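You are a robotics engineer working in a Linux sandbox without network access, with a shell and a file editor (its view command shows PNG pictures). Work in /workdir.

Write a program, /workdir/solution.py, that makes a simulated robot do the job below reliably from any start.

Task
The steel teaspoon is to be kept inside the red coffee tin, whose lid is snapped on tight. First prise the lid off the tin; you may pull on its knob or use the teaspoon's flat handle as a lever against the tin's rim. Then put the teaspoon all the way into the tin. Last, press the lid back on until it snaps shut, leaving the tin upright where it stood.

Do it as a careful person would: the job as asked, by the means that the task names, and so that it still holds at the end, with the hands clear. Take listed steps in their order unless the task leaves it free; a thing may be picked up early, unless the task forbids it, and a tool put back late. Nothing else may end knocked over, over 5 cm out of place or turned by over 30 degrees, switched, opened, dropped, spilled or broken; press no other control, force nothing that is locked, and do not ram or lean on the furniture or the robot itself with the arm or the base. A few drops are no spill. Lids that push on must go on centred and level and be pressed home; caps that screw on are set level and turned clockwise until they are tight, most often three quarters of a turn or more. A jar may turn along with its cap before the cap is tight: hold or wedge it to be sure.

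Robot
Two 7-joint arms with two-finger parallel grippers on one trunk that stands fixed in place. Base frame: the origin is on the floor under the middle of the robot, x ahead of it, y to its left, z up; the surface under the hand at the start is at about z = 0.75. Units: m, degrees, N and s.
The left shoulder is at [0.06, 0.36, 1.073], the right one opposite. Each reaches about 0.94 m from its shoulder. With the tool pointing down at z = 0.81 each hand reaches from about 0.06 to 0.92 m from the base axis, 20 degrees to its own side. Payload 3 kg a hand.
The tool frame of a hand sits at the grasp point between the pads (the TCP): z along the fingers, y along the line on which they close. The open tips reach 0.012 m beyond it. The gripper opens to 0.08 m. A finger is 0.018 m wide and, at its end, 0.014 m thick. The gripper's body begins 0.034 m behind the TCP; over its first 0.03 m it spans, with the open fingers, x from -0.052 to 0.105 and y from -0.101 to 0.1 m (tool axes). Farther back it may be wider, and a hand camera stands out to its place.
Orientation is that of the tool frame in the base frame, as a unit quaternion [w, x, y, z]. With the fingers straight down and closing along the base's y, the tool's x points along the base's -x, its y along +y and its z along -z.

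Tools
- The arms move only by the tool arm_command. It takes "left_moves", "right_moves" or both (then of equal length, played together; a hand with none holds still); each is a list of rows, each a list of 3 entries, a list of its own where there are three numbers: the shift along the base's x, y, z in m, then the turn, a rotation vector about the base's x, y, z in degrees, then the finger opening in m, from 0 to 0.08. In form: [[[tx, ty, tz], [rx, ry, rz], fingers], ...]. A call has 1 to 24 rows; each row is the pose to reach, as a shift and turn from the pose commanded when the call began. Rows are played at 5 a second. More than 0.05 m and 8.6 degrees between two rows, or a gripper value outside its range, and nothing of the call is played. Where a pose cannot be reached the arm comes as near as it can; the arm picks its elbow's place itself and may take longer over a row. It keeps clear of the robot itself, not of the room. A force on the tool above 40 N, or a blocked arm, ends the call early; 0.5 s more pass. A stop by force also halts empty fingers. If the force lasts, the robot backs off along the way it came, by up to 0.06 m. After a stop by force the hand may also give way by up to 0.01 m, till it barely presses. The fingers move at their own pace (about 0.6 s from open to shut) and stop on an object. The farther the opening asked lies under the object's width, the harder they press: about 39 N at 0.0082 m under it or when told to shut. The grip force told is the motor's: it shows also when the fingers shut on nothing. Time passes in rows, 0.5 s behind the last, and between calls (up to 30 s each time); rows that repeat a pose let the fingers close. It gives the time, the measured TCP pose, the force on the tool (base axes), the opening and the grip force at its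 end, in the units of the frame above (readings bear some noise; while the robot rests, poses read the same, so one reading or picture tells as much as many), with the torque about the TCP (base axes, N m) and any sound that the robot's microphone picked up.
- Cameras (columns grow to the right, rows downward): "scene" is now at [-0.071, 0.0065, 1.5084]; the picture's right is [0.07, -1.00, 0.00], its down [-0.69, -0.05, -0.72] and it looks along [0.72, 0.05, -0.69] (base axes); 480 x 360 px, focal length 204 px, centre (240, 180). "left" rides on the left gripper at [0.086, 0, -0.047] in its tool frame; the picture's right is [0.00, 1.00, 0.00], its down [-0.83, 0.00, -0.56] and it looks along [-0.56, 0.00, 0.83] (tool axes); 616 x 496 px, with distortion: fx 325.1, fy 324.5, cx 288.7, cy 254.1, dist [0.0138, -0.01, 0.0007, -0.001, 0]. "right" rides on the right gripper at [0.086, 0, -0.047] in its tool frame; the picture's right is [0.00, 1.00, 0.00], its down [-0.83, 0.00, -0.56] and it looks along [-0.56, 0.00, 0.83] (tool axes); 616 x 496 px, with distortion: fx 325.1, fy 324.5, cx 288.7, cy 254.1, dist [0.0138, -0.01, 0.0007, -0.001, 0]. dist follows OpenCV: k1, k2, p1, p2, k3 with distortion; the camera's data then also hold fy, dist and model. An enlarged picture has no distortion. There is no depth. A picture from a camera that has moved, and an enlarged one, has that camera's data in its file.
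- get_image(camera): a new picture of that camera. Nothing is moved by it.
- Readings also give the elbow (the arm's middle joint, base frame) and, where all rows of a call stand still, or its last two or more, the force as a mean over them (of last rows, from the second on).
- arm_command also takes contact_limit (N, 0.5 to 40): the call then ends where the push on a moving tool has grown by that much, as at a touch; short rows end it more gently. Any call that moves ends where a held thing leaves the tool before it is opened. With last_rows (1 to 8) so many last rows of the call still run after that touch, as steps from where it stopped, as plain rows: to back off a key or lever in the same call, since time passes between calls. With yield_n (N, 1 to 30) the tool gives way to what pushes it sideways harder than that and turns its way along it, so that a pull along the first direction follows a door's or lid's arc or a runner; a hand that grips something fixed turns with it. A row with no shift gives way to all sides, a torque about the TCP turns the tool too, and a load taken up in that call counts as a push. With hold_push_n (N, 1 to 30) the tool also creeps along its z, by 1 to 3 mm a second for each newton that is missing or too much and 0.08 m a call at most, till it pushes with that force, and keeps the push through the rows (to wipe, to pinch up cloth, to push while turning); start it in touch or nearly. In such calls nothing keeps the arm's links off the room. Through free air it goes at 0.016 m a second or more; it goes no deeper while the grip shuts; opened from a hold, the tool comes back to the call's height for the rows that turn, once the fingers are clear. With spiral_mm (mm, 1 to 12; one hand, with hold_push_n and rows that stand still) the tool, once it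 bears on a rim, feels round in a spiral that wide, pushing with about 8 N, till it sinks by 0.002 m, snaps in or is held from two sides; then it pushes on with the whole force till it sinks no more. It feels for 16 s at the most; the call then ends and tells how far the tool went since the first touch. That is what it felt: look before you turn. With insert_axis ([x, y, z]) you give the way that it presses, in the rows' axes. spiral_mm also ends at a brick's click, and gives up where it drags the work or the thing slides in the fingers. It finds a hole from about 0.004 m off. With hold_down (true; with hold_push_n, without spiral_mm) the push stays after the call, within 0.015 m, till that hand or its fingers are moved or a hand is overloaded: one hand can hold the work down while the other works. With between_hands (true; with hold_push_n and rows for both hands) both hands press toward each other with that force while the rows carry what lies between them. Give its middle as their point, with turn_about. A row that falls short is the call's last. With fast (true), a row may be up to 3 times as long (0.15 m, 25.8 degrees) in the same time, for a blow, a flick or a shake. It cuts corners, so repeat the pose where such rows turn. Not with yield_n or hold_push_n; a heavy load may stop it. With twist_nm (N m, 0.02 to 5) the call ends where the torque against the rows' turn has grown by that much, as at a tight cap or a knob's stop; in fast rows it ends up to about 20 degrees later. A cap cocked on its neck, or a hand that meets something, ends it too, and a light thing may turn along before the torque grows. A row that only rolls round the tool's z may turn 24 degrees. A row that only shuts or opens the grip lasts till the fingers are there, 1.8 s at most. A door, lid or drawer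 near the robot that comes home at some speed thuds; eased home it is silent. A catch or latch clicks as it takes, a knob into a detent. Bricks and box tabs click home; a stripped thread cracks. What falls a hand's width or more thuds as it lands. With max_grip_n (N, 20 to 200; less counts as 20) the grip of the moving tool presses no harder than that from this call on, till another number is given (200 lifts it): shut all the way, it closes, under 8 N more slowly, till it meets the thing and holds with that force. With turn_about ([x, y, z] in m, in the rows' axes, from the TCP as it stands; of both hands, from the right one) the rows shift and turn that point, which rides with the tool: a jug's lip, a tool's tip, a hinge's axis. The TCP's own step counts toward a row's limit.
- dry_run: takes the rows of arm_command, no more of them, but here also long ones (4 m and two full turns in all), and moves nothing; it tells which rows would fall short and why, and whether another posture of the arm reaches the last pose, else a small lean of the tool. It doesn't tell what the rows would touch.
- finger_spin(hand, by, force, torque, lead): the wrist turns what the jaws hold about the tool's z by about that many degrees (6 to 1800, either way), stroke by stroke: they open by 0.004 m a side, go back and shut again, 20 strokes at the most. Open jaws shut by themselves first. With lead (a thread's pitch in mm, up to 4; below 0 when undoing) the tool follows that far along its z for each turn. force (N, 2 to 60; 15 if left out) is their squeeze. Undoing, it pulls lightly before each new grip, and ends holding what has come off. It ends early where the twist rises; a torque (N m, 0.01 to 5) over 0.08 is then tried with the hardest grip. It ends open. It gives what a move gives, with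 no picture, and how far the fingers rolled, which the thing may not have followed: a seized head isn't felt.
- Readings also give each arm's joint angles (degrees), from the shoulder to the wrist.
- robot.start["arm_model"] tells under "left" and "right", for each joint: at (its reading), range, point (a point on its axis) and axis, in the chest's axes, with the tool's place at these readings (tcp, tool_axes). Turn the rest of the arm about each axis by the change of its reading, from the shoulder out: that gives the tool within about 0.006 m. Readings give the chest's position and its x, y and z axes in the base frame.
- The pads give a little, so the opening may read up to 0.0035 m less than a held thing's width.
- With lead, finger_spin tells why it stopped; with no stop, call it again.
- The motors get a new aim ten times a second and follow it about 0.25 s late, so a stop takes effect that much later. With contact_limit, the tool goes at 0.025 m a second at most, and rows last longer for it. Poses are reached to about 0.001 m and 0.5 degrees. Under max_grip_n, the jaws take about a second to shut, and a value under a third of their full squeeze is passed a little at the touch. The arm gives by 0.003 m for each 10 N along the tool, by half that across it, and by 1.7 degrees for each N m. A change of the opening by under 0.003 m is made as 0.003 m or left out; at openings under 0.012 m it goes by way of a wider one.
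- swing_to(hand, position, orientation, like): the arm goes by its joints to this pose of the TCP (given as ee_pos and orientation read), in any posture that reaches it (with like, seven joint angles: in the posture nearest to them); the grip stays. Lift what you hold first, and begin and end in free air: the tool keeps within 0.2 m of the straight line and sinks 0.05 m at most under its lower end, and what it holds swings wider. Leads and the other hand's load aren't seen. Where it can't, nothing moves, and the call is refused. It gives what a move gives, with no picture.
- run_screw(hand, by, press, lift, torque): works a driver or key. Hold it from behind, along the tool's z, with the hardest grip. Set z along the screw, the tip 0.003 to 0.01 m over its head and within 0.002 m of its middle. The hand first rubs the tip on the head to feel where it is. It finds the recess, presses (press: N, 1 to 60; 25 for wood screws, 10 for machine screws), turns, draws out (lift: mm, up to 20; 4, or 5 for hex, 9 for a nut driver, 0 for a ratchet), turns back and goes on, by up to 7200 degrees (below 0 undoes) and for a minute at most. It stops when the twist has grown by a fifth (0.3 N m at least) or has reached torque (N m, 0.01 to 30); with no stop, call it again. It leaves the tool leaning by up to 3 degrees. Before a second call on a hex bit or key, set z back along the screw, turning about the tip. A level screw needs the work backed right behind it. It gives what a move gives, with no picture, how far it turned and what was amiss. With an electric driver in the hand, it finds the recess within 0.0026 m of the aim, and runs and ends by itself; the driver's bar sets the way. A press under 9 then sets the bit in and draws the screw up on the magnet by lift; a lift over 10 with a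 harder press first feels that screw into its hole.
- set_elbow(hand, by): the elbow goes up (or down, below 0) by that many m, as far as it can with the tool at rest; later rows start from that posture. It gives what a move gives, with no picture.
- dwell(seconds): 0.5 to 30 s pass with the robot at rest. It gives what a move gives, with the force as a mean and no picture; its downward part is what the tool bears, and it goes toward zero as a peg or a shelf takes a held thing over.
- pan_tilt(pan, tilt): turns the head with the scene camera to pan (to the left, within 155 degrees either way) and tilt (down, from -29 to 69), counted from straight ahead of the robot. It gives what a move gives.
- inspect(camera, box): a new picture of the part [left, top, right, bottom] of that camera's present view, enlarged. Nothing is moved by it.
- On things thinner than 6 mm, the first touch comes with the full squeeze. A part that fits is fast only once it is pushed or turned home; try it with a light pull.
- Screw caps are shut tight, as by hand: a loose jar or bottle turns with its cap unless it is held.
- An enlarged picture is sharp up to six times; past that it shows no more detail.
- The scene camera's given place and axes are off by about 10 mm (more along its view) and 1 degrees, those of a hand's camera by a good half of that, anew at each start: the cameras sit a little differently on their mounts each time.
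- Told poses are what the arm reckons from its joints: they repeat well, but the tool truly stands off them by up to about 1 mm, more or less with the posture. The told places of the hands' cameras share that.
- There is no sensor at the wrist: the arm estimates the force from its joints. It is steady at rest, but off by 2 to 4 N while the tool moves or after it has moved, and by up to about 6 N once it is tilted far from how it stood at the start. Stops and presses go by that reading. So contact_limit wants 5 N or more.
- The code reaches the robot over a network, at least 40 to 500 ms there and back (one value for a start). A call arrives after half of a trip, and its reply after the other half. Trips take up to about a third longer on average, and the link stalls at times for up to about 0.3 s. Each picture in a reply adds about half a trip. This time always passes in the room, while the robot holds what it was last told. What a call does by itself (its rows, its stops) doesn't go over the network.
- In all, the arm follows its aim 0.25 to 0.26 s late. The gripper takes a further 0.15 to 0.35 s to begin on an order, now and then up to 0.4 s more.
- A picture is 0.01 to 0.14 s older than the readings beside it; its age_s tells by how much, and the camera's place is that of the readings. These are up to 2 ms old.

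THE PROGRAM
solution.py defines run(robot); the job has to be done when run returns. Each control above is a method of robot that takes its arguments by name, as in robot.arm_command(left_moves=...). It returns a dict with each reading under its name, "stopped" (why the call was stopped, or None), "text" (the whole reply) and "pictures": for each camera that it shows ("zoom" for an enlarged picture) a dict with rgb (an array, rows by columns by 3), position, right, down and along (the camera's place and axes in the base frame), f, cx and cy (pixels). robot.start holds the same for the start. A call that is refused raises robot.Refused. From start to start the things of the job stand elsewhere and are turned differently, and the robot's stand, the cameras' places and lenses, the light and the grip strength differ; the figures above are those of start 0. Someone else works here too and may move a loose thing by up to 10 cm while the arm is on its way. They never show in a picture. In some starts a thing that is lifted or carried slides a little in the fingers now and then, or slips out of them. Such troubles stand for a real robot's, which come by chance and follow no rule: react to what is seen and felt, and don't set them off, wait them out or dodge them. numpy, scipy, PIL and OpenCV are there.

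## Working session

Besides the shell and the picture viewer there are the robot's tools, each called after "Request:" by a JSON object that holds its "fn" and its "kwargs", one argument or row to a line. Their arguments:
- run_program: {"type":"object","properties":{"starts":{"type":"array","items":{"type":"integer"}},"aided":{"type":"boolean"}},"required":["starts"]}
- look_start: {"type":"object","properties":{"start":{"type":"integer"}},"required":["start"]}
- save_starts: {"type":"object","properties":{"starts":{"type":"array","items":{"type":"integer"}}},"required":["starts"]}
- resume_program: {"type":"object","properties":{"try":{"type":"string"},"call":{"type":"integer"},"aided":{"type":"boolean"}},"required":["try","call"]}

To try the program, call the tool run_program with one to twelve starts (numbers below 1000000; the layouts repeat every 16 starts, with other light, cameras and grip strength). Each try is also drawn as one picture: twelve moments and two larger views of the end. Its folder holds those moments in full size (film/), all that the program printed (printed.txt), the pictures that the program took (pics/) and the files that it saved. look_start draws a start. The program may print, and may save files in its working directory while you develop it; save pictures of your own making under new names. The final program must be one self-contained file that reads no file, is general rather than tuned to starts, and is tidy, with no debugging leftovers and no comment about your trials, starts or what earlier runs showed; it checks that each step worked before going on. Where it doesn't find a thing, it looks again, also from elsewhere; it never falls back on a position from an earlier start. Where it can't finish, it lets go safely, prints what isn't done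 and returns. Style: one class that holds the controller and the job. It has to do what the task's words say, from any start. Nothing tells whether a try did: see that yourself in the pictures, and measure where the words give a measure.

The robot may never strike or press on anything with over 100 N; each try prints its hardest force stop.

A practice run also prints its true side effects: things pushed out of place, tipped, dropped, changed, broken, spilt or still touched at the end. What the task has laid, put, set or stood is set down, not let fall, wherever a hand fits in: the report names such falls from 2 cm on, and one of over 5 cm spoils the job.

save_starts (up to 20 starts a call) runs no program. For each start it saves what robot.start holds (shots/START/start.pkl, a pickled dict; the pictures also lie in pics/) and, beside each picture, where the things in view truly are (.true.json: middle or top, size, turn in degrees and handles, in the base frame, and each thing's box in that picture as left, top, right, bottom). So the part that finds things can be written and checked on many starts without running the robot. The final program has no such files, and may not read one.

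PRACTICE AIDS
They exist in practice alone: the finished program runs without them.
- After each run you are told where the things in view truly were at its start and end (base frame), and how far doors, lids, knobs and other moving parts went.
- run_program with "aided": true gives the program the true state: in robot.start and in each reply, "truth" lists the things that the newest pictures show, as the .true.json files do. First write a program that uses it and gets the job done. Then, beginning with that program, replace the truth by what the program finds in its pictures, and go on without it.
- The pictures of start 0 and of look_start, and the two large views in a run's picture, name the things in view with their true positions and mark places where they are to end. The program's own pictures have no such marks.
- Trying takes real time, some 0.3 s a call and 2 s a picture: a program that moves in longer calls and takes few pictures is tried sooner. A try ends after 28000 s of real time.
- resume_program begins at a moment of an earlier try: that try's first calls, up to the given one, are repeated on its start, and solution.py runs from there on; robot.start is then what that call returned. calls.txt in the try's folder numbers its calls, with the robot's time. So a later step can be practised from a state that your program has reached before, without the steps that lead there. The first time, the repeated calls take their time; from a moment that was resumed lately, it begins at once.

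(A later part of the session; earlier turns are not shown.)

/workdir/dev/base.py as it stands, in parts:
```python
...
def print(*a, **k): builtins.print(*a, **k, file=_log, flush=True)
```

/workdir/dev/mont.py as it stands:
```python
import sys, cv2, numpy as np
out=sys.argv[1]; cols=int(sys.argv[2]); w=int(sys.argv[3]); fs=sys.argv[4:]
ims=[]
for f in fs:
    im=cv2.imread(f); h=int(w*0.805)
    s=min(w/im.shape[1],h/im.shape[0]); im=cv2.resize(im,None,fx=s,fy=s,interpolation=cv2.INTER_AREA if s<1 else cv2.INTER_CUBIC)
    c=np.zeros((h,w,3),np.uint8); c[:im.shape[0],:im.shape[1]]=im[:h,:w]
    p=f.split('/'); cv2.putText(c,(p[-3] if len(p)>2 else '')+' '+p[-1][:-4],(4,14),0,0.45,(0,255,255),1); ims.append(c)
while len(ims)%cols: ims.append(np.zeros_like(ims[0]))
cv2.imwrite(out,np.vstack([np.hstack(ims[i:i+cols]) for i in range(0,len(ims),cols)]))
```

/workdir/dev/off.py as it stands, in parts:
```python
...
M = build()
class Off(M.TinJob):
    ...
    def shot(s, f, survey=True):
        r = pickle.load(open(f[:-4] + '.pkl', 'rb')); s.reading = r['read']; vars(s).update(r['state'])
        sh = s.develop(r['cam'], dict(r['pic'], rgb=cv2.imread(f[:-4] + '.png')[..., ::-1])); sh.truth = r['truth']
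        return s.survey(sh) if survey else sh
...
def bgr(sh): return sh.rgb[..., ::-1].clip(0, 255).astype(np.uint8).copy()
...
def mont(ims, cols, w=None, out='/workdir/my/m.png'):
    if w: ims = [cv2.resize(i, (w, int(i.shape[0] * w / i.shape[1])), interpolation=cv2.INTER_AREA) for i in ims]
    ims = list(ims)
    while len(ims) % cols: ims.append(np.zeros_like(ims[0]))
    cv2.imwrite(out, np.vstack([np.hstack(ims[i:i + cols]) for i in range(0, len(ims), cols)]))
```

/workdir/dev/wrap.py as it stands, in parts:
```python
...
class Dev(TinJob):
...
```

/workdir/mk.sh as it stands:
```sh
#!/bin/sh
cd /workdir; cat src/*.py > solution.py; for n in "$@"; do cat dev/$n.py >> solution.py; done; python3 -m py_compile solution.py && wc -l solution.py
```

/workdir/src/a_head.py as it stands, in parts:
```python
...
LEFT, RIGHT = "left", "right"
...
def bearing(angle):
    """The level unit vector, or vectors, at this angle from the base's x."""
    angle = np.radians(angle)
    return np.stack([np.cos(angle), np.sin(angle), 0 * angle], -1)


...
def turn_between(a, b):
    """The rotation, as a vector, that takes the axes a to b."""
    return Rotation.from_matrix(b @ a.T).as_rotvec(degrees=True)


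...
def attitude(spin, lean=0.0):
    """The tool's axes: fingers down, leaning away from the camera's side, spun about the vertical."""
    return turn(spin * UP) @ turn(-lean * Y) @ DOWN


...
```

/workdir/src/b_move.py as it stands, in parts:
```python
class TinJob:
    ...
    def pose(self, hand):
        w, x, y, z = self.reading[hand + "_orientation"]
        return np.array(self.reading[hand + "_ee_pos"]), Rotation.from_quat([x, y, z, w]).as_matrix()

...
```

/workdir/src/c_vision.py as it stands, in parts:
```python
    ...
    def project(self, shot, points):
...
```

```bash
cd /workdir && cat > dev/log.sh <<'EOF'
#!/bin/sh
# log.sh RUN FROM-PATTERN [lines]
sed -n "/$2/,\$p" /workdir/runs/$1/log.txt | sed -E 's/tin\[[^]]*\]\/-?[0-9]+\/0 //; s/the force on the tool changed.*/touch/; s/; the commanded.*//; s/array//g' | cut -c1-190 | head -${3:-100}
EOF
chmod +x dev/log.sh; dev/log.sh 014_start16 "in tin" 70; dev/log.sh 014_start30 STAGED 60
```

```text
     . in tin 0.1681
close_tin t=149 #77
   search t=149 #77 tin
        . shot 18 right #80 [ 0.6883 -0.0995  1.0888] oon[0.853, -0.04, 0.814]/155/61 lid[0.58, -0.059, 0.772]/88/180
   search t=156 #80 lid
        . shot 19 right #82 [ 0.527  -0.0904  1.0899] oon[0.853, -0.04, 0.814]/155/61 lid[0.58, -0.059, 0.772]/88/180
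        . lid (([ 0.5794, -0.0598,  0.7928]), ([-0.1357, -0.0162, -0.9906])) 0.6904
   take_lid t=158 #82
      turn_lid_over t=158 #82
         approach t=158 #82 lid
              . shot 20 right #85 [ 0.5633 -0.0114  0.8697] oon[0.853, -0.04, 0.814]/155/61 lid[0.58, -0.059, 0.772]/88/180
              . lid (([ 0.5834, -0.0613,  0.792 ]), ([-0.0657,  0.0211, -0.9976])) 0.9028
              . shot 21 right #88 [ 0.5579 -0.0149  0.7937] oon[0.853, -0.04, 0.814]/155/61 lid[0.58, -0.059, 0.772]/88/180
              . lid (([ 0.5819, -0.0599,  0.7931]), ([-0.0208, -0.0231, -0.9995])) 0.891
         grip t=166 #88 right lid 0.0006 0.01
           . width 0.0022
           . #91 stopped in row 16 (right hand): the held thing left the tool
           . !!! the lid slipped out of the right hand ('left', ([0.4802, 0.3594, 1.124 ]), 0.0403) ('right', ([ 0.5173, -0.0003,  1.0399]), 0.0)
withdraw t=175 #91
close_tin t=180 #92
   search t=180 #92 tin
        . shot 22 right #94 [ 0.6869 -0.0968  1.09  ] oon[0.853, -0.04, 0.814]/155/61 lid[0.494, 0.069, 0.773]/88/149
   search t=182 #94 lid
        . shot 23 right #96 [ 0.5184 -0.0402  1.0894] oon[0.853, -0.04, 0.814]/155/61 lid[0.494, 0.069, 0.773]/88/149
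        . lid (([0.4816, 0.068 , 0.7859]), ([ 0.4894,  0.0618, -0.8699])) 0.8793
   take_lid t=184 #96
      turn_lid_over t=184 #96
         approach t=184 #96 lid
              . shot 24 right #99 [0.4905 0.0499 0.8749] oon[0.853, -0.04, 0.814]/155/61 lid[0.494, 0.069, 0.773]/88/149
              . lid (([0.4821, 0.0651, 0.7903]), ([ 0.5018,  0.0787, -0.8614])) 0.9441
              . shot 25 right #102 [0.5285 0.0508 0.8143] oon[0.853, -0.04, 0.814]/155/61 lid[0.494, 0.069, 0.773]/88/149
              . lid (([0.4826, 0.0667, 0.7913]), ([ 0.4997,  0.0532, -0.8646])) 0.953
         grip t=193 #102 right lid 0.0006 0.01
           . width 0.002
         approach t=200 #105 lid
              . shot 26 left #108 [0.561  0.1141 1.0228] oon[0.853, -0.04, 0.814]/155/61 lid[0.56, 0.022, 1.044]/129/102
              . held lid [ 0.5629 -0.0008  1.0483] [-0.0152  0.9778 -0.2089] 0.8622
              . shot 27 left #111 [0.5624 0.0405 1.0397] oon[0.853, -0.04, 0.814]/155/61 lid[0.56, 0.022, 1.044]/129/102
              . held lid [ 0.562  -0.0023  1.0479] [-0.0158  0.9829 -0.1837] 0.8369
         grip t=210 #111 left lid 0.014 0.026
           . width 0.02
         set_down t=217 #114 left
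              . #119 stopped in row 10 (left hand): touch
           . shot 28 left #122 [ 0.5791 -0.0606  0.8644] oon[0.853, -0.04, 0.814]/155/61 lid[0.579, -0.058, 0.772]/-98/0
           . lid (([ 0.5817, -0.0581,  0.7502]), ([-0.0117, -0.0057,  0.9999])) 0.9534
      approach t=233 #122 lid
           . shot 29 right #127 [ 0.5818 -0.0586  0.8674] oon[0.853, -0.04, 0.814]/155/61 lid[0.579, -0.058, 0.772]/-98/0
           . lid (([ 0.5784, -0.0592,  0.7498]), ([ 0.0053, -0.0033,  1.    ])) 0.9196
           . shot 30 right #130 [ 0.5787 -0.0594  0.793 ] oon[0.853, -0.04, 0.814]/155/61 lid[0.579, -0.058, 0.772]/-98/0
           . lid (([ 0.5792, -0.059 ,  0.75  ]), ([ 0.0078, -0.0046,  1.    ])) 0.8405
      grip t=247 #130 right lid 0.014 0.026
        . width 0.0195
        . shot 31 right #133 [ 0.578  -0.0596  0.8275] oon[0.853, -0.04, 0.814]/155/61 lid[0.579, -0.059, 0.807]/-98/0
        . held lid [ 0.5787 -0.0598  0.7842] [0.0231 0.0022 0.9997] 0.8592
   seat_lid t=252 #133
        . shot 32 right #137 [ 0.8398 -0.0333  0.9521] oon[0.853, -0.04, 0.814]/155/61 lid[0.841, -0.032, 0.931]/-106/4
        . held lid [ 0.842  -0.0331  0.9091] [-0.0375 -0.0098  0.9992] 0.9053
        . seat [ -2.0642   1.8937 159.1127] [-2.1465 -0.5614 57.2528]
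        . shot 33 right #139 [ 0.8438 -0.0352  0.9395] oon[0.853, -0.04, 0.814]/155/61 lid[0.844, -0.034, 0.918]/-105/1
        . held lid [ 0.8446 -0.0355  0.8961] [-0.0066 -0.0042  1.    ] 0.9086
        . seat [  0.2958  -0.6932 146.1463] [-0.3807 -0.2434 57.294 ]
        . #141 stopped in row 10 (right hand): touch
        . pressed [  0.0626  -0.2103 120.0486] False
        . #142 heard: snap
   press_lid t=265 #142 15
        . #146 stopped in row 8 (right hand): touch
        . press [0.0996 0.1137 1.7237] True
   search t=274 #147 tin
        . shot 34 right #150 [ 0.6886 -0.1001  1.0899] oon[0.853, -0.04, 0.814]/155/61 lid[0.844, -0.033, 0.892]/-105/0
withdraw t=276 #150
  . STAGED
open_tin t=68 #31
   search t=68 #31 tin
        . shot 9 right #33 [ 0.6661 -0.0517  1.09  ] oon[0.698, 0.17, 0.757]/142/0 lid[0.58, -0.061, 0.772]/-159/180
   search t=71 #33 lid
        . shot 10 right #35 [ 0.527  -0.0912  1.0898] oon[0.698, 0.17, 0.757]/142/0 lid[0.58, -0.061, 0.772]/-159/180
        . lid (([ 0.5933, -0.0431,  0.8025]), ([-0.0313,  0.9946,  0.0992])) 0.2996
        . shot 11 right #37 [ 0.6927 -0.1117  1.0912] oon[0.698, 0.17, 0.757]/142/0 lid[0.58, -0.061, 0.772]/-159/180
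        . lid (([ 0.58  , -0.0623,  0.7871]), ([-0.0669,  0.0325, -0.9972])) 0.911
stow_spoon t=76 #37
   take_spoon t=76 #37
      search t=76 #37 spoon
           . shot 12 left #40 [0.6422 0.1839 1.0898] oon[0.698, 0.17, 0.757]/142/0 lid[0.58, -0.061, 0.772]/-159/180
           . spoon 0.6898 [0.699  0.1679 0.75  ] 143.0
           . shot 13 left #42 [0.6929 0.1125 1.0901] oon[0.698, 0.17, 0.757]/142/0 lid[0.58, -0.061, 0.772]/-159/180
           . spoon 0.9933 [0.6995 0.1676 0.75  ] 142.0
      approach t=85 #42 spoon
           . shot 14 left #45 [0.7002 0.1679 0.8385] oon[0.698, 0.17, 0.757]/142/0 lid[0.58, -0.061, 0.772]/-159/180
           . spoon 0.9997 [0.699  0.1696 0.75  ] 142.5
           . shot 15 left #48 [0.6989 0.1701 0.7632] oon[0.698, 0.17, 0.757]/142/0 lid[0.58, -0.061, 0.772]/-159/180
           . still 0.0
      grip t=94 #48 left spoon 0.0006 0.012
        . width 0.005
   pass_spoon t=99 #50
        . pass [0.58 0.1  0.85]
        . #51 stopped in row 6 (left hand): the held thing left the tool
        . !!! the spoon slipped out of the left hand ('left', ([0.6991, 0.1695, 0.9805]), 0.0) ('right', ([ 0.4801, -0.3597,  1.1223]), 0.0403)
withdraw t=101 #51
stow_spoon t=104 #52
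   take_spoon t=104 #52
      search t=104 #52 spoon
           . shot 16 left #54 [0.6404 0.1891 1.0913] oon[0.684, 0.056, 0.758]/32/176 lid[0.58, -0.061, 0.772]/-159/180
           . spoon 0.781 [0.683  0.0546 0.75  ] 37.5
      approach t=107 #54 spoon
           . !!! no hand gets at the spoon ('left', ([0.6404, 0.1891, 1.0913]), 0.0601) ('right', ([ 0.4801, -0.3598,  1.1223]), 0.0403)
withdraw t=107 #54
stow_spoon t=111 #55
   take_spoon t=111 #55
      search t=111 #55 spoon
           . shot 17 left #57 [0.6284 0.0826 1.0902] oon[0.684, 0.056, 0.758]/32/176 lid[0.58, -0.061, 0.772]/-159/180
           . spoon 0.8562 [0.6826 0.0546 0.75  ] 35.0
      approach t=115 #57 spoon
           . shot 18 left #60 [0.6563 0.0375 0.8425] oon[0.684, 0.056, 0.758]/32/176 lid[0.58, -0.061, 0.772]/-159/180
           . spoon 0.7688 [1.1005 0.4566 0.75  ] -140.0
           . !!! no hand gets at the spoon ('left', ([0.6563, 0.0375, 0.8425]), 0.0199) ('right', ([ 0.4801, -0.3596,  1.1224]), 0.0403)
withdraw t=121 #60
stow_spoon t=126 #62
   take_spoon t=126 #62
      search t=126 #62 spoon
           . shot 19 left #64 [0.7369 0.4243 1.0901] oon[0.684, 0.056, 0.758]/32/176 lid[0.58, -0.061, 0.772]/-159/180
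           . spoon 0.4658 [1.072 0.334 0.75 ] -174.5
           . shot 20 left #66 [0.693  0.1107 1.0899] oon[0.684, 0.056, 0.758]/32/176 lid[0.58, -0.061, 0.772]/-159/180
           . spoon 0.8235 [0.684  0.0557 0.75  ] 34.5
      approach t=132 #66 spoon
           . shot 21 left #69 [0.6579 0.0394 0.8414] oon[0.684, 0.056, 0.758]/32/176 lid[0.58, -0.061, 0.772]/-159/180
           . spoon 0.7664 [1.0995 0.4561 0.75  ] -139.5
           . !!! no hand gets at the spoon ('left', ([0.6579, 0.0394, 0.8414]), 0.0199) ('right', ([ 0.4802, -0.3597,  1.1223]), 0.0403)
withdraw t=138 #69
stow_spoon t=144 #71
   take_spoon t=144 #71
```

```bash
cd /workdir && dev/log.sh 014_start26 "STAGED" 110
```

```text
  . STAGED
open_tin t=58 #31
   search t=58 #31 tin
        . shot 9 right #33 [ 0.7143 -0.1757  1.0903] oon[0.56, 0.041, 0.757]/-43/0 lid[0.781, 0.02, 0.772]/-109/180
   search t=62 #33 lid
        . shot 10 right #35 [ 0.6612 -0.0426  1.0905] oon[0.56, 0.041, 0.757]/-43/0 lid[0.781, 0.02, 0.772]/-109/180
        . lid (([0.7815, 0.0245, 0.788 ]), ([-0.0512, -0.0229, -0.9984])) 0.9063
stow_spoon t=64 #35
   take_spoon t=64 #35
      search t=64 #35 spoon
           . shot 11 left #38 [0.512  0.0716 1.09  ] oon[0.56, 0.041, 0.757]/-43/0 lid[0.781, 0.02, 0.772]/-109/180
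           . spoon 0.9958 [0.5587 0.0416 0.75  ] -43.5
      approach t=70 #38 spoon
           . shot 12 left #42 [0.5584 0.0427 0.8382] oon[0.56, 0.041, 0.757]/-43/0 lid[0.781, 0.02, 0.772]/-109/180
           . spoon 0.985 [0.5576 0.0409 0.75  ] -42.0
           . shot 13 left #45 [0.558  0.0405 0.7633] oon[0.56, 0.041, 0.757]/-43/0 lid[0.781, 0.02, 0.772]/-109/180
           . still 0.0
      grip t=82 #45 left spoon 0.0006 0.012
        . width 0.0057
   pass_spoon t=86 #47
        . pass [0.58 0.1  0.85]
        . #49 stopped in row 1 (left hand): the held thing left the tool
        . !!! the spoon slipped out of the left hand ('left', ([0.5584, 0.0433, 0.98  ]), 0.0) ('right', ([ 0.4803, -0.3594,  1.123 ]), 0.0402)
withdraw t=89 #49
stow_spoon t=96 #51
   take_spoon t=96 #51
      search t=96 #51 spoon
           . shot 14 left #53 [0.5083 0.076  1.0894] oon[0.555, 0.045, 0.757]/-42/0 lid[0.781, 0.02, 0.772]/-109/180
           . spoon 0.9976 [0.5537 0.0451 0.75  ] -42.0
      approach t=98 #53 spoon
           . shot 15 left #57 [0.5546 0.0452 0.8385] oon[0.555, 0.045, 0.757]/-42/0 lid[0.781, 0.02, 0.772]/-109/180
           . spoon 0.9914 [0.5515 0.0454 0.75  ] -40.5
           . shot 16 left #60 [0.5521 0.0456 0.7635] oon[0.555, 0.045, 0.757]/-42/0 lid[0.781, 0.02, 0.772]/-109/180
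           . still 0.0
      grip t=111 #60 left spoon 0.0006 0.012
        . width 0.0057
   pass_spoon t=116 #62
        . pass [0.58 0.1  0.85]
      grip t=130 #69 right spoon 0.0006 0.012
        . width 0.0027
   lower_spoon t=142 #74
        . shot 17 right #77 [ 0.7752 -0.1563  1.0417] oon[0.794, -0.145, 0.986]/18/88 lid[0.781, 0.02, 0.772]/-109/180
        . #80 stopped in row 11 (right hand): touch
        . let go [-0.0003  0.0003  0.0043]
     . shot 18 right #86 [ 0.7717 -0.1596  0.9848] oon[0.82, -0.148, 0.807]/36/63 lid[0.781, 0.02, 0.772]/-109/180
     . in tin 0.1486
close_tin t=168 #86
   search t=168 #86 tin
        . shot 19 right #89 [ 0.7145 -0.175   1.0903] oon[0.82, -0.148, 0.807]/36/63 lid[0.781, 0.02, 0.772]/-109/180
   search t=175 #89 lid
        . shot 20 right #91 [ 0.6605 -0.0404  1.0895] oon[0.82, -0.148, 0.807]/36/63 lid[0.781, 0.02, 0.772]/-109/180
        . lid (([0.7816, 0.0257, 0.7869]), ([-0.0412, -0.0258, -0.9988])) 0.8949
   take_lid t=176 #91
      turn_lid_over t=176 #91
         approach t=176 #91 lid
              . shot 21 right #94 [0.731  0.029  0.8626] oon[0.82, -0.148, 0.807]/36/63 lid[0.781, 0.02, 0.772]/-109/180
              . lid (([0.7784, 0.0233, 0.7902]), ([ 0.0041, -0.0127, -0.9999])) 0.9157
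              . shot 22 right #97 [0.7243 0.0257 0.789 ] oon[0.82, -0.148, 0.807]/36/63 lid[0.78, 0.021, 0.772]/-109/178
              . lid (([0.7789, 0.0234, 0.7919]), ([ 0.0236, -0.0122, -0.9996])) 0.9581
         grip t=184 #97 right lid 0.0006 0.01
           . width 0.0024
         approach t=192 #100 lid
              . shot 23 left #103 [0.5613 0.1164 1.0259] oon[0.82, -0.148, 0.807]/36/63 lid[0.561, 0.021, 1.046]/-141/102
              . held lid [ 0.56   -0.0021  1.0528] [-0.0321  0.9756 -0.2172] 0.8502
              . shot 24 left #106 [0.5592 0.0397 1.0442] oon[0.82, -0.148, 0.807]/36/63 lid[0.562, 0.021, 1.046]/-141/102
              . held lid [ 0.5593 -0.0034  1.0537] [-0.0058  0.9771 -0.2126] 0.7991
         grip t=201 #106 left lid 0.014 0.026
           . width 0.0197
         set_down t=208 #109 left
              . #112 stopped in row 6 (left hand): the held thing left the tool
              . !!! the lid slipped out of the left hand ('left', ([0.568 , 0.001 , 1.0093]), 0.0) ('right', ([ 0.4803, -0.36  ,  1.1234]), 0.0402)
withdraw t=215 #112
close_tin t=219 #113
   search t=219 #113 tin
        . shot 25 right #115 [ 0.7139 -0.173   1.0904] oon[0.82, -0.148, 0.807]/36/63 lid[0.565, 0.052, 0.772]/104/0
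   search t=221 #115 lid
        . shot 26 right #117 [ 0.5152 -0.0712  1.0895] oon[0.82, -0.148, 0.807]/36/63 lid[0.565, 0.052, 0.772]/104/0
        . lid (([0.5636, 0.0566, 0.7486]), ([0.0158, 0.0113, 0.9998])) 0.826
   take_lid t=223 #117
      approach t=223 #117 lid
           . shot 27 right #120 [0.564  0.0577 0.8658] oon[0.82, -0.148, 0.807]/36/63 lid[0.565, 0.052, 0.772]/104/0
           . lid (([0.5635, 0.0534, 0.7489]), ([-0.001 , -0.0023,  1.    ])) 0.9661
           . shot 28 right #123 [0.5637 0.0525 0.7913] oon[0.82, -0.148, 0.807]/36/63 lid[0.565, 0.052, 0.772]/104/0
           . lid (([0.564 , 0.0534, 0.7489]), ([ 0.0037, -0.0008,  1.    ])) 0.9274
      grip t=230 #123 right lid 0.014 0.026
        . width 0.0197
        . shot 29 right #126 [0.5632 0.0526 0.8266] oon[0.82, -0.148, 0.807]/36/63 lid[0.564, 0.053, 0.807]/104/0
        . held lid [0.5636 0.0542 0.784 ] [ 0.0033 -0.008   1.    ] 0.9128
   seat_lid t=235 #126
        . shot 30 right #130 [ 0.8169 -0.1475  0.9522] oon[0.82, -0.148, 0.807]/36/63 lid[0.818, -0.148, 0.933]/81/1
        . held lid [ 0.8172 -0.1465  0.9094] [0.0029 0.0077 1.    ] 0.9656
        . seat [ -0.9249  -0.8739 159.4098] [ 0.1665  0.4425 57.2938]
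        . shot 31 right #132 [ 0.8179 -0.1461  0.9401] oon[0.82, -0.148, 0.807]/36/63 lid[0.819, -0.146, 0.92]/81/0
        . held lid [ 0.8183 -0.1448  0.8968] [ 0.0009 -0.0015  1.    ] 0.9682
        . seat [  0.2485   0.6117 146.7695] [ 0.0496 -0.0869 57.2957]
        . #134 heard: snap
        . pressed [  0.511   -0.0661 119.1719] True
   press_lid t=248 #135 15
        . #139 stopped in row 9 (right hand): touch
        . press [ 0.4669  0.3584 -0.9927] True
   search t=256 #140 tin
        . shot 32 right #143 [ 0.7138 -0.1753  1.0888] oon[0.82, -0.148, 0.807]/35/62 lid[0.819, -0.147, 0.893]/81/0
withdraw t=259 #143
```

```bash
cd /workdir && dev/log.sh 014_start30 "shot 31" 40; R=runs/014_start30; python3 dev/mont.py my/m.png 3 500 $R/s017.png $R/s018.png $R/s033.png $R/s034.png $R/s010.png $R/s012.png
```

```text
           . shot 31 left #100 [0.7376 0.4213 1.09  ] oon[0.684, 0.056, 0.758]/32/176 lid[0.58, -0.061, 0.772]/-159/180
           . spoon 0.4538 [1.053  0.3349 0.75  ] 180.0
           . shot 32 left #102 [0.6928 0.1116 1.0894] oon[0.684, 0.056, 0.758]/32/176 lid[0.58, -0.061, 0.772]/-159/180
           . spoon 0.8269 [0.683  0.0554 0.75  ] 34.5
      approach t=201 #102 spoon
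           . shot 33 left #105 [0.6559 0.0388 0.8424] oon[0.684, 0.056, 0.758]/32/176 lid[0.58, -0.061, 0.772]/-159/180
           . spoon 0.7439 [1.098  0.4529 0.75  ] -139.5
           . still 0.1
           . #107 stopped in row 6 (left hand): touch
           . shot 34 left #108 [0.657  0.0399 0.7685] oon[0.684, 0.056, 0.756]/32/176 lid[0.58, -0.061, 0.772]/-159/180
           . still 0.2857
      grip t=211 #108 left spoon 0.0006 0.012
           . !!! the left hand did not get the spoon ('left', ([0.6574, 0.039 , 0.7682]), 0.0197) ('right', ([ 0.48  , -0.3594,  1.1223]), 0.0403)
        . width 0.0197
withdraw t=216 #110
```

View /workdir/my/m.png

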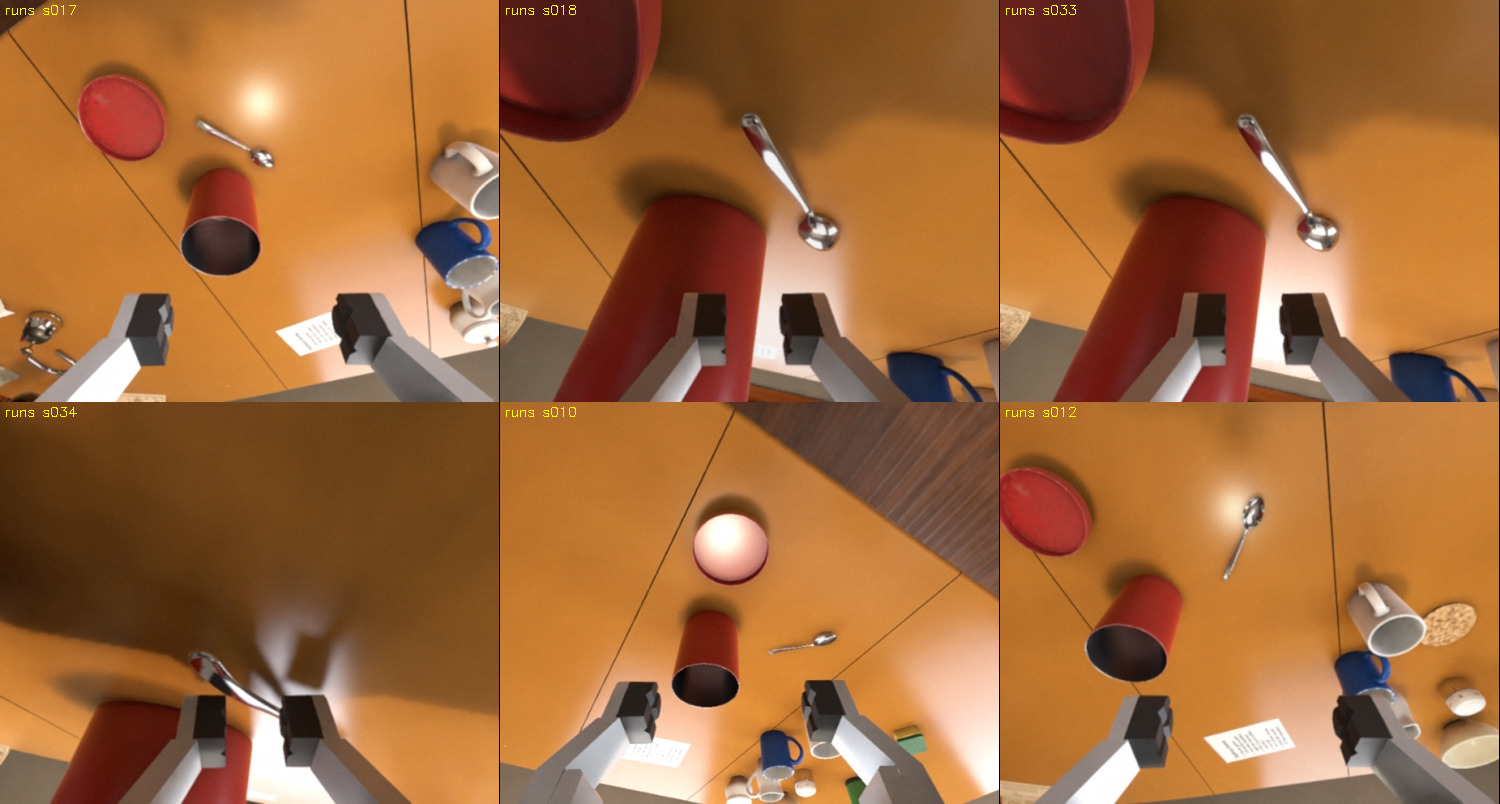

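```bash
cd /workdir && cat > dev/dry.py <<'EOF'
def run(robot):
    s = Dev(robot)
    for place, axes in (([0.6, 0.1, 0.8], attitude(-20, 0)), ([0.6, 0.1, 0.8], attitude(160, -55)), ([0.55, 0.2, 0.8], attitude(160, -75)), ([0.85, 0.1, 0.8], attitude(-20, -55)), ([0.7, 0.1, 0.8], attitude(70, -55))):
        here, turned = s.pose(LEFT)
        r = robot.dry_run(left_moves=[[(np.array(place) - here).tolist(), turn_between(turned, axes).tolist(), 0.04]])
        print(list(r.keys()), r['text'], r.get('stopped'))
EOF
./mk.sh wrap dry; sed -n 1,60p dev/kin.py
```

```text
1128 solution.py
import numpy as np, pickle
from scipy.spatial.transform import Rotation as Rot
from scipy.optimize import least_squares
S = pickle.load(open('/workdir/shots/0/start.pkl', 'rb'))
def fk(h, q):
    m = S['arm_model'][h]; R = np.eye(3); t = np.zeros(3); pts=[]
    for a, p, q0, qi in zip(m['axis'], m['point'], m['at'], q):
        a = np.array(a) / np.linalg.norm(a); p = np.array(p)
        pts.append(R@p+t+[0,0,1.073])
        Ri = Rot.from_rotvec(a * np.radians(qi - q0)).as_matrix()
        t = R @ (p - Ri @ p) + t; R = R @ Ri
    return R @ np.array(m['tcp']) + t + [0, 0, 1.073], R @ np.array(m['tool_axes']).T, np.array(pts)
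def ik(h, p, R, q0=None):
    m = S['arm_model'][h]; rg = np.array(m['range'])
    q0 = np.array(m['at'] if q0 is None else q0)
    def f(q):
        pp, RR, _ = fk(h, q)
        return np.r_[(pp - p) * 1000, Rot.from_matrix(RR @ R.T).as_rotvec() * 200, (q - q0) * 0.002]
    r = least_squares(f, np.clip(q0, rg[:, 0] + .1, rg[:, 1] - .1), bounds=(rg[:, 0], rg[:, 1]))
    return r.x, np.linalg.norm(r.fun[:3]), np.degrees(np.linalg.norm(r.fun[3:6]) / 200)
```

Request:
{"fn": "run_program", "kwargs": {
  "starts": [16],
  "aided": true
}}

```text
start 16: the program ran to its end; ended at 1 s after 5 calls; force stops 0; side effects: none; picture: runs/015_start16/film.png
truly, at the start (base frame, m): red coffee tin middle [0.844, -0.033, 0.817], turned -160.0 degrees; teaspoon middle [0.803, 0.192, 0.757], turned 145.0 degrees
truly, at the end (base frame, m): red coffee tin middle [0.844, -0.033, 0.817], turned -160.0 degrees; teaspoon middle [0.803, 0.192, 0.757], turned 145.0 degrees
['stopped', 'text', 'every row is in reach', 'truth', 'pictures'] every row is in reach None
['stopped', 'text', 'every row is in reach', 'truth', 'pictures'] every row is in reach None
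['stopped', 'text', 'every row is in reach', 'truth', 'pictures'] every row is in reach None
['stopped', 'text', 'left hand would fall short', 'truth', 'pictures'] left hand would fall short: row 1 (row 1: the arm is stretched; short by 0.208 m and 26.0 degrees; no clear posture reaches the last pose from here) None
['stopped', 'text', 'every row is in reach', 'truth', 'pictures'] every row is in reach None
```

```bash
cd /workdir/dev; cat > t11.py <<'EOF'
from off import *
J = Off(); ims = []
S = M.SPOON
for n in (17, 18, 34):
    sh = J.shot(f'/workdir/runs/014_start30/s{n:03d}.png'); T = sh.truth['teaspoon']; t = np.array(T['centre']); t[2] = .75
    b = M.bearing(float(T['yaw'])); side = np.cross(M.UP, b)
    im = cv2.resize(bgr(sh), None, fx=3, fy=3, interpolation=cv2.INTER_CUBIC)
    for h, col in ((S[:, 2], (0, 255, 0)), (0.0155 - S[:, 2], (255, 0, 0))):
        for sg in (1, -1):
            uv = (J.project(sh, t + S[:, :1] * b + sg * S[:, 1:2] * side + h[:, None] * M.UP) + 0.5) * 3 - 0.5
            cv2.polylines(im, [uv.round().astype(np.int32)], False, col, 1)
    c = ((J.project(sh, t) + 0.5) * 3).astype(int); c = np.clip(c, 330, [1848 - 330, 1488 - 330])
    ims.append(im[c[1] - 330:c[1] + 330, c[0] - 330:c[0] + 330])
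mont(ims, 3, 520)
EOF
python3 t11.py
```

```text
(no output)
```

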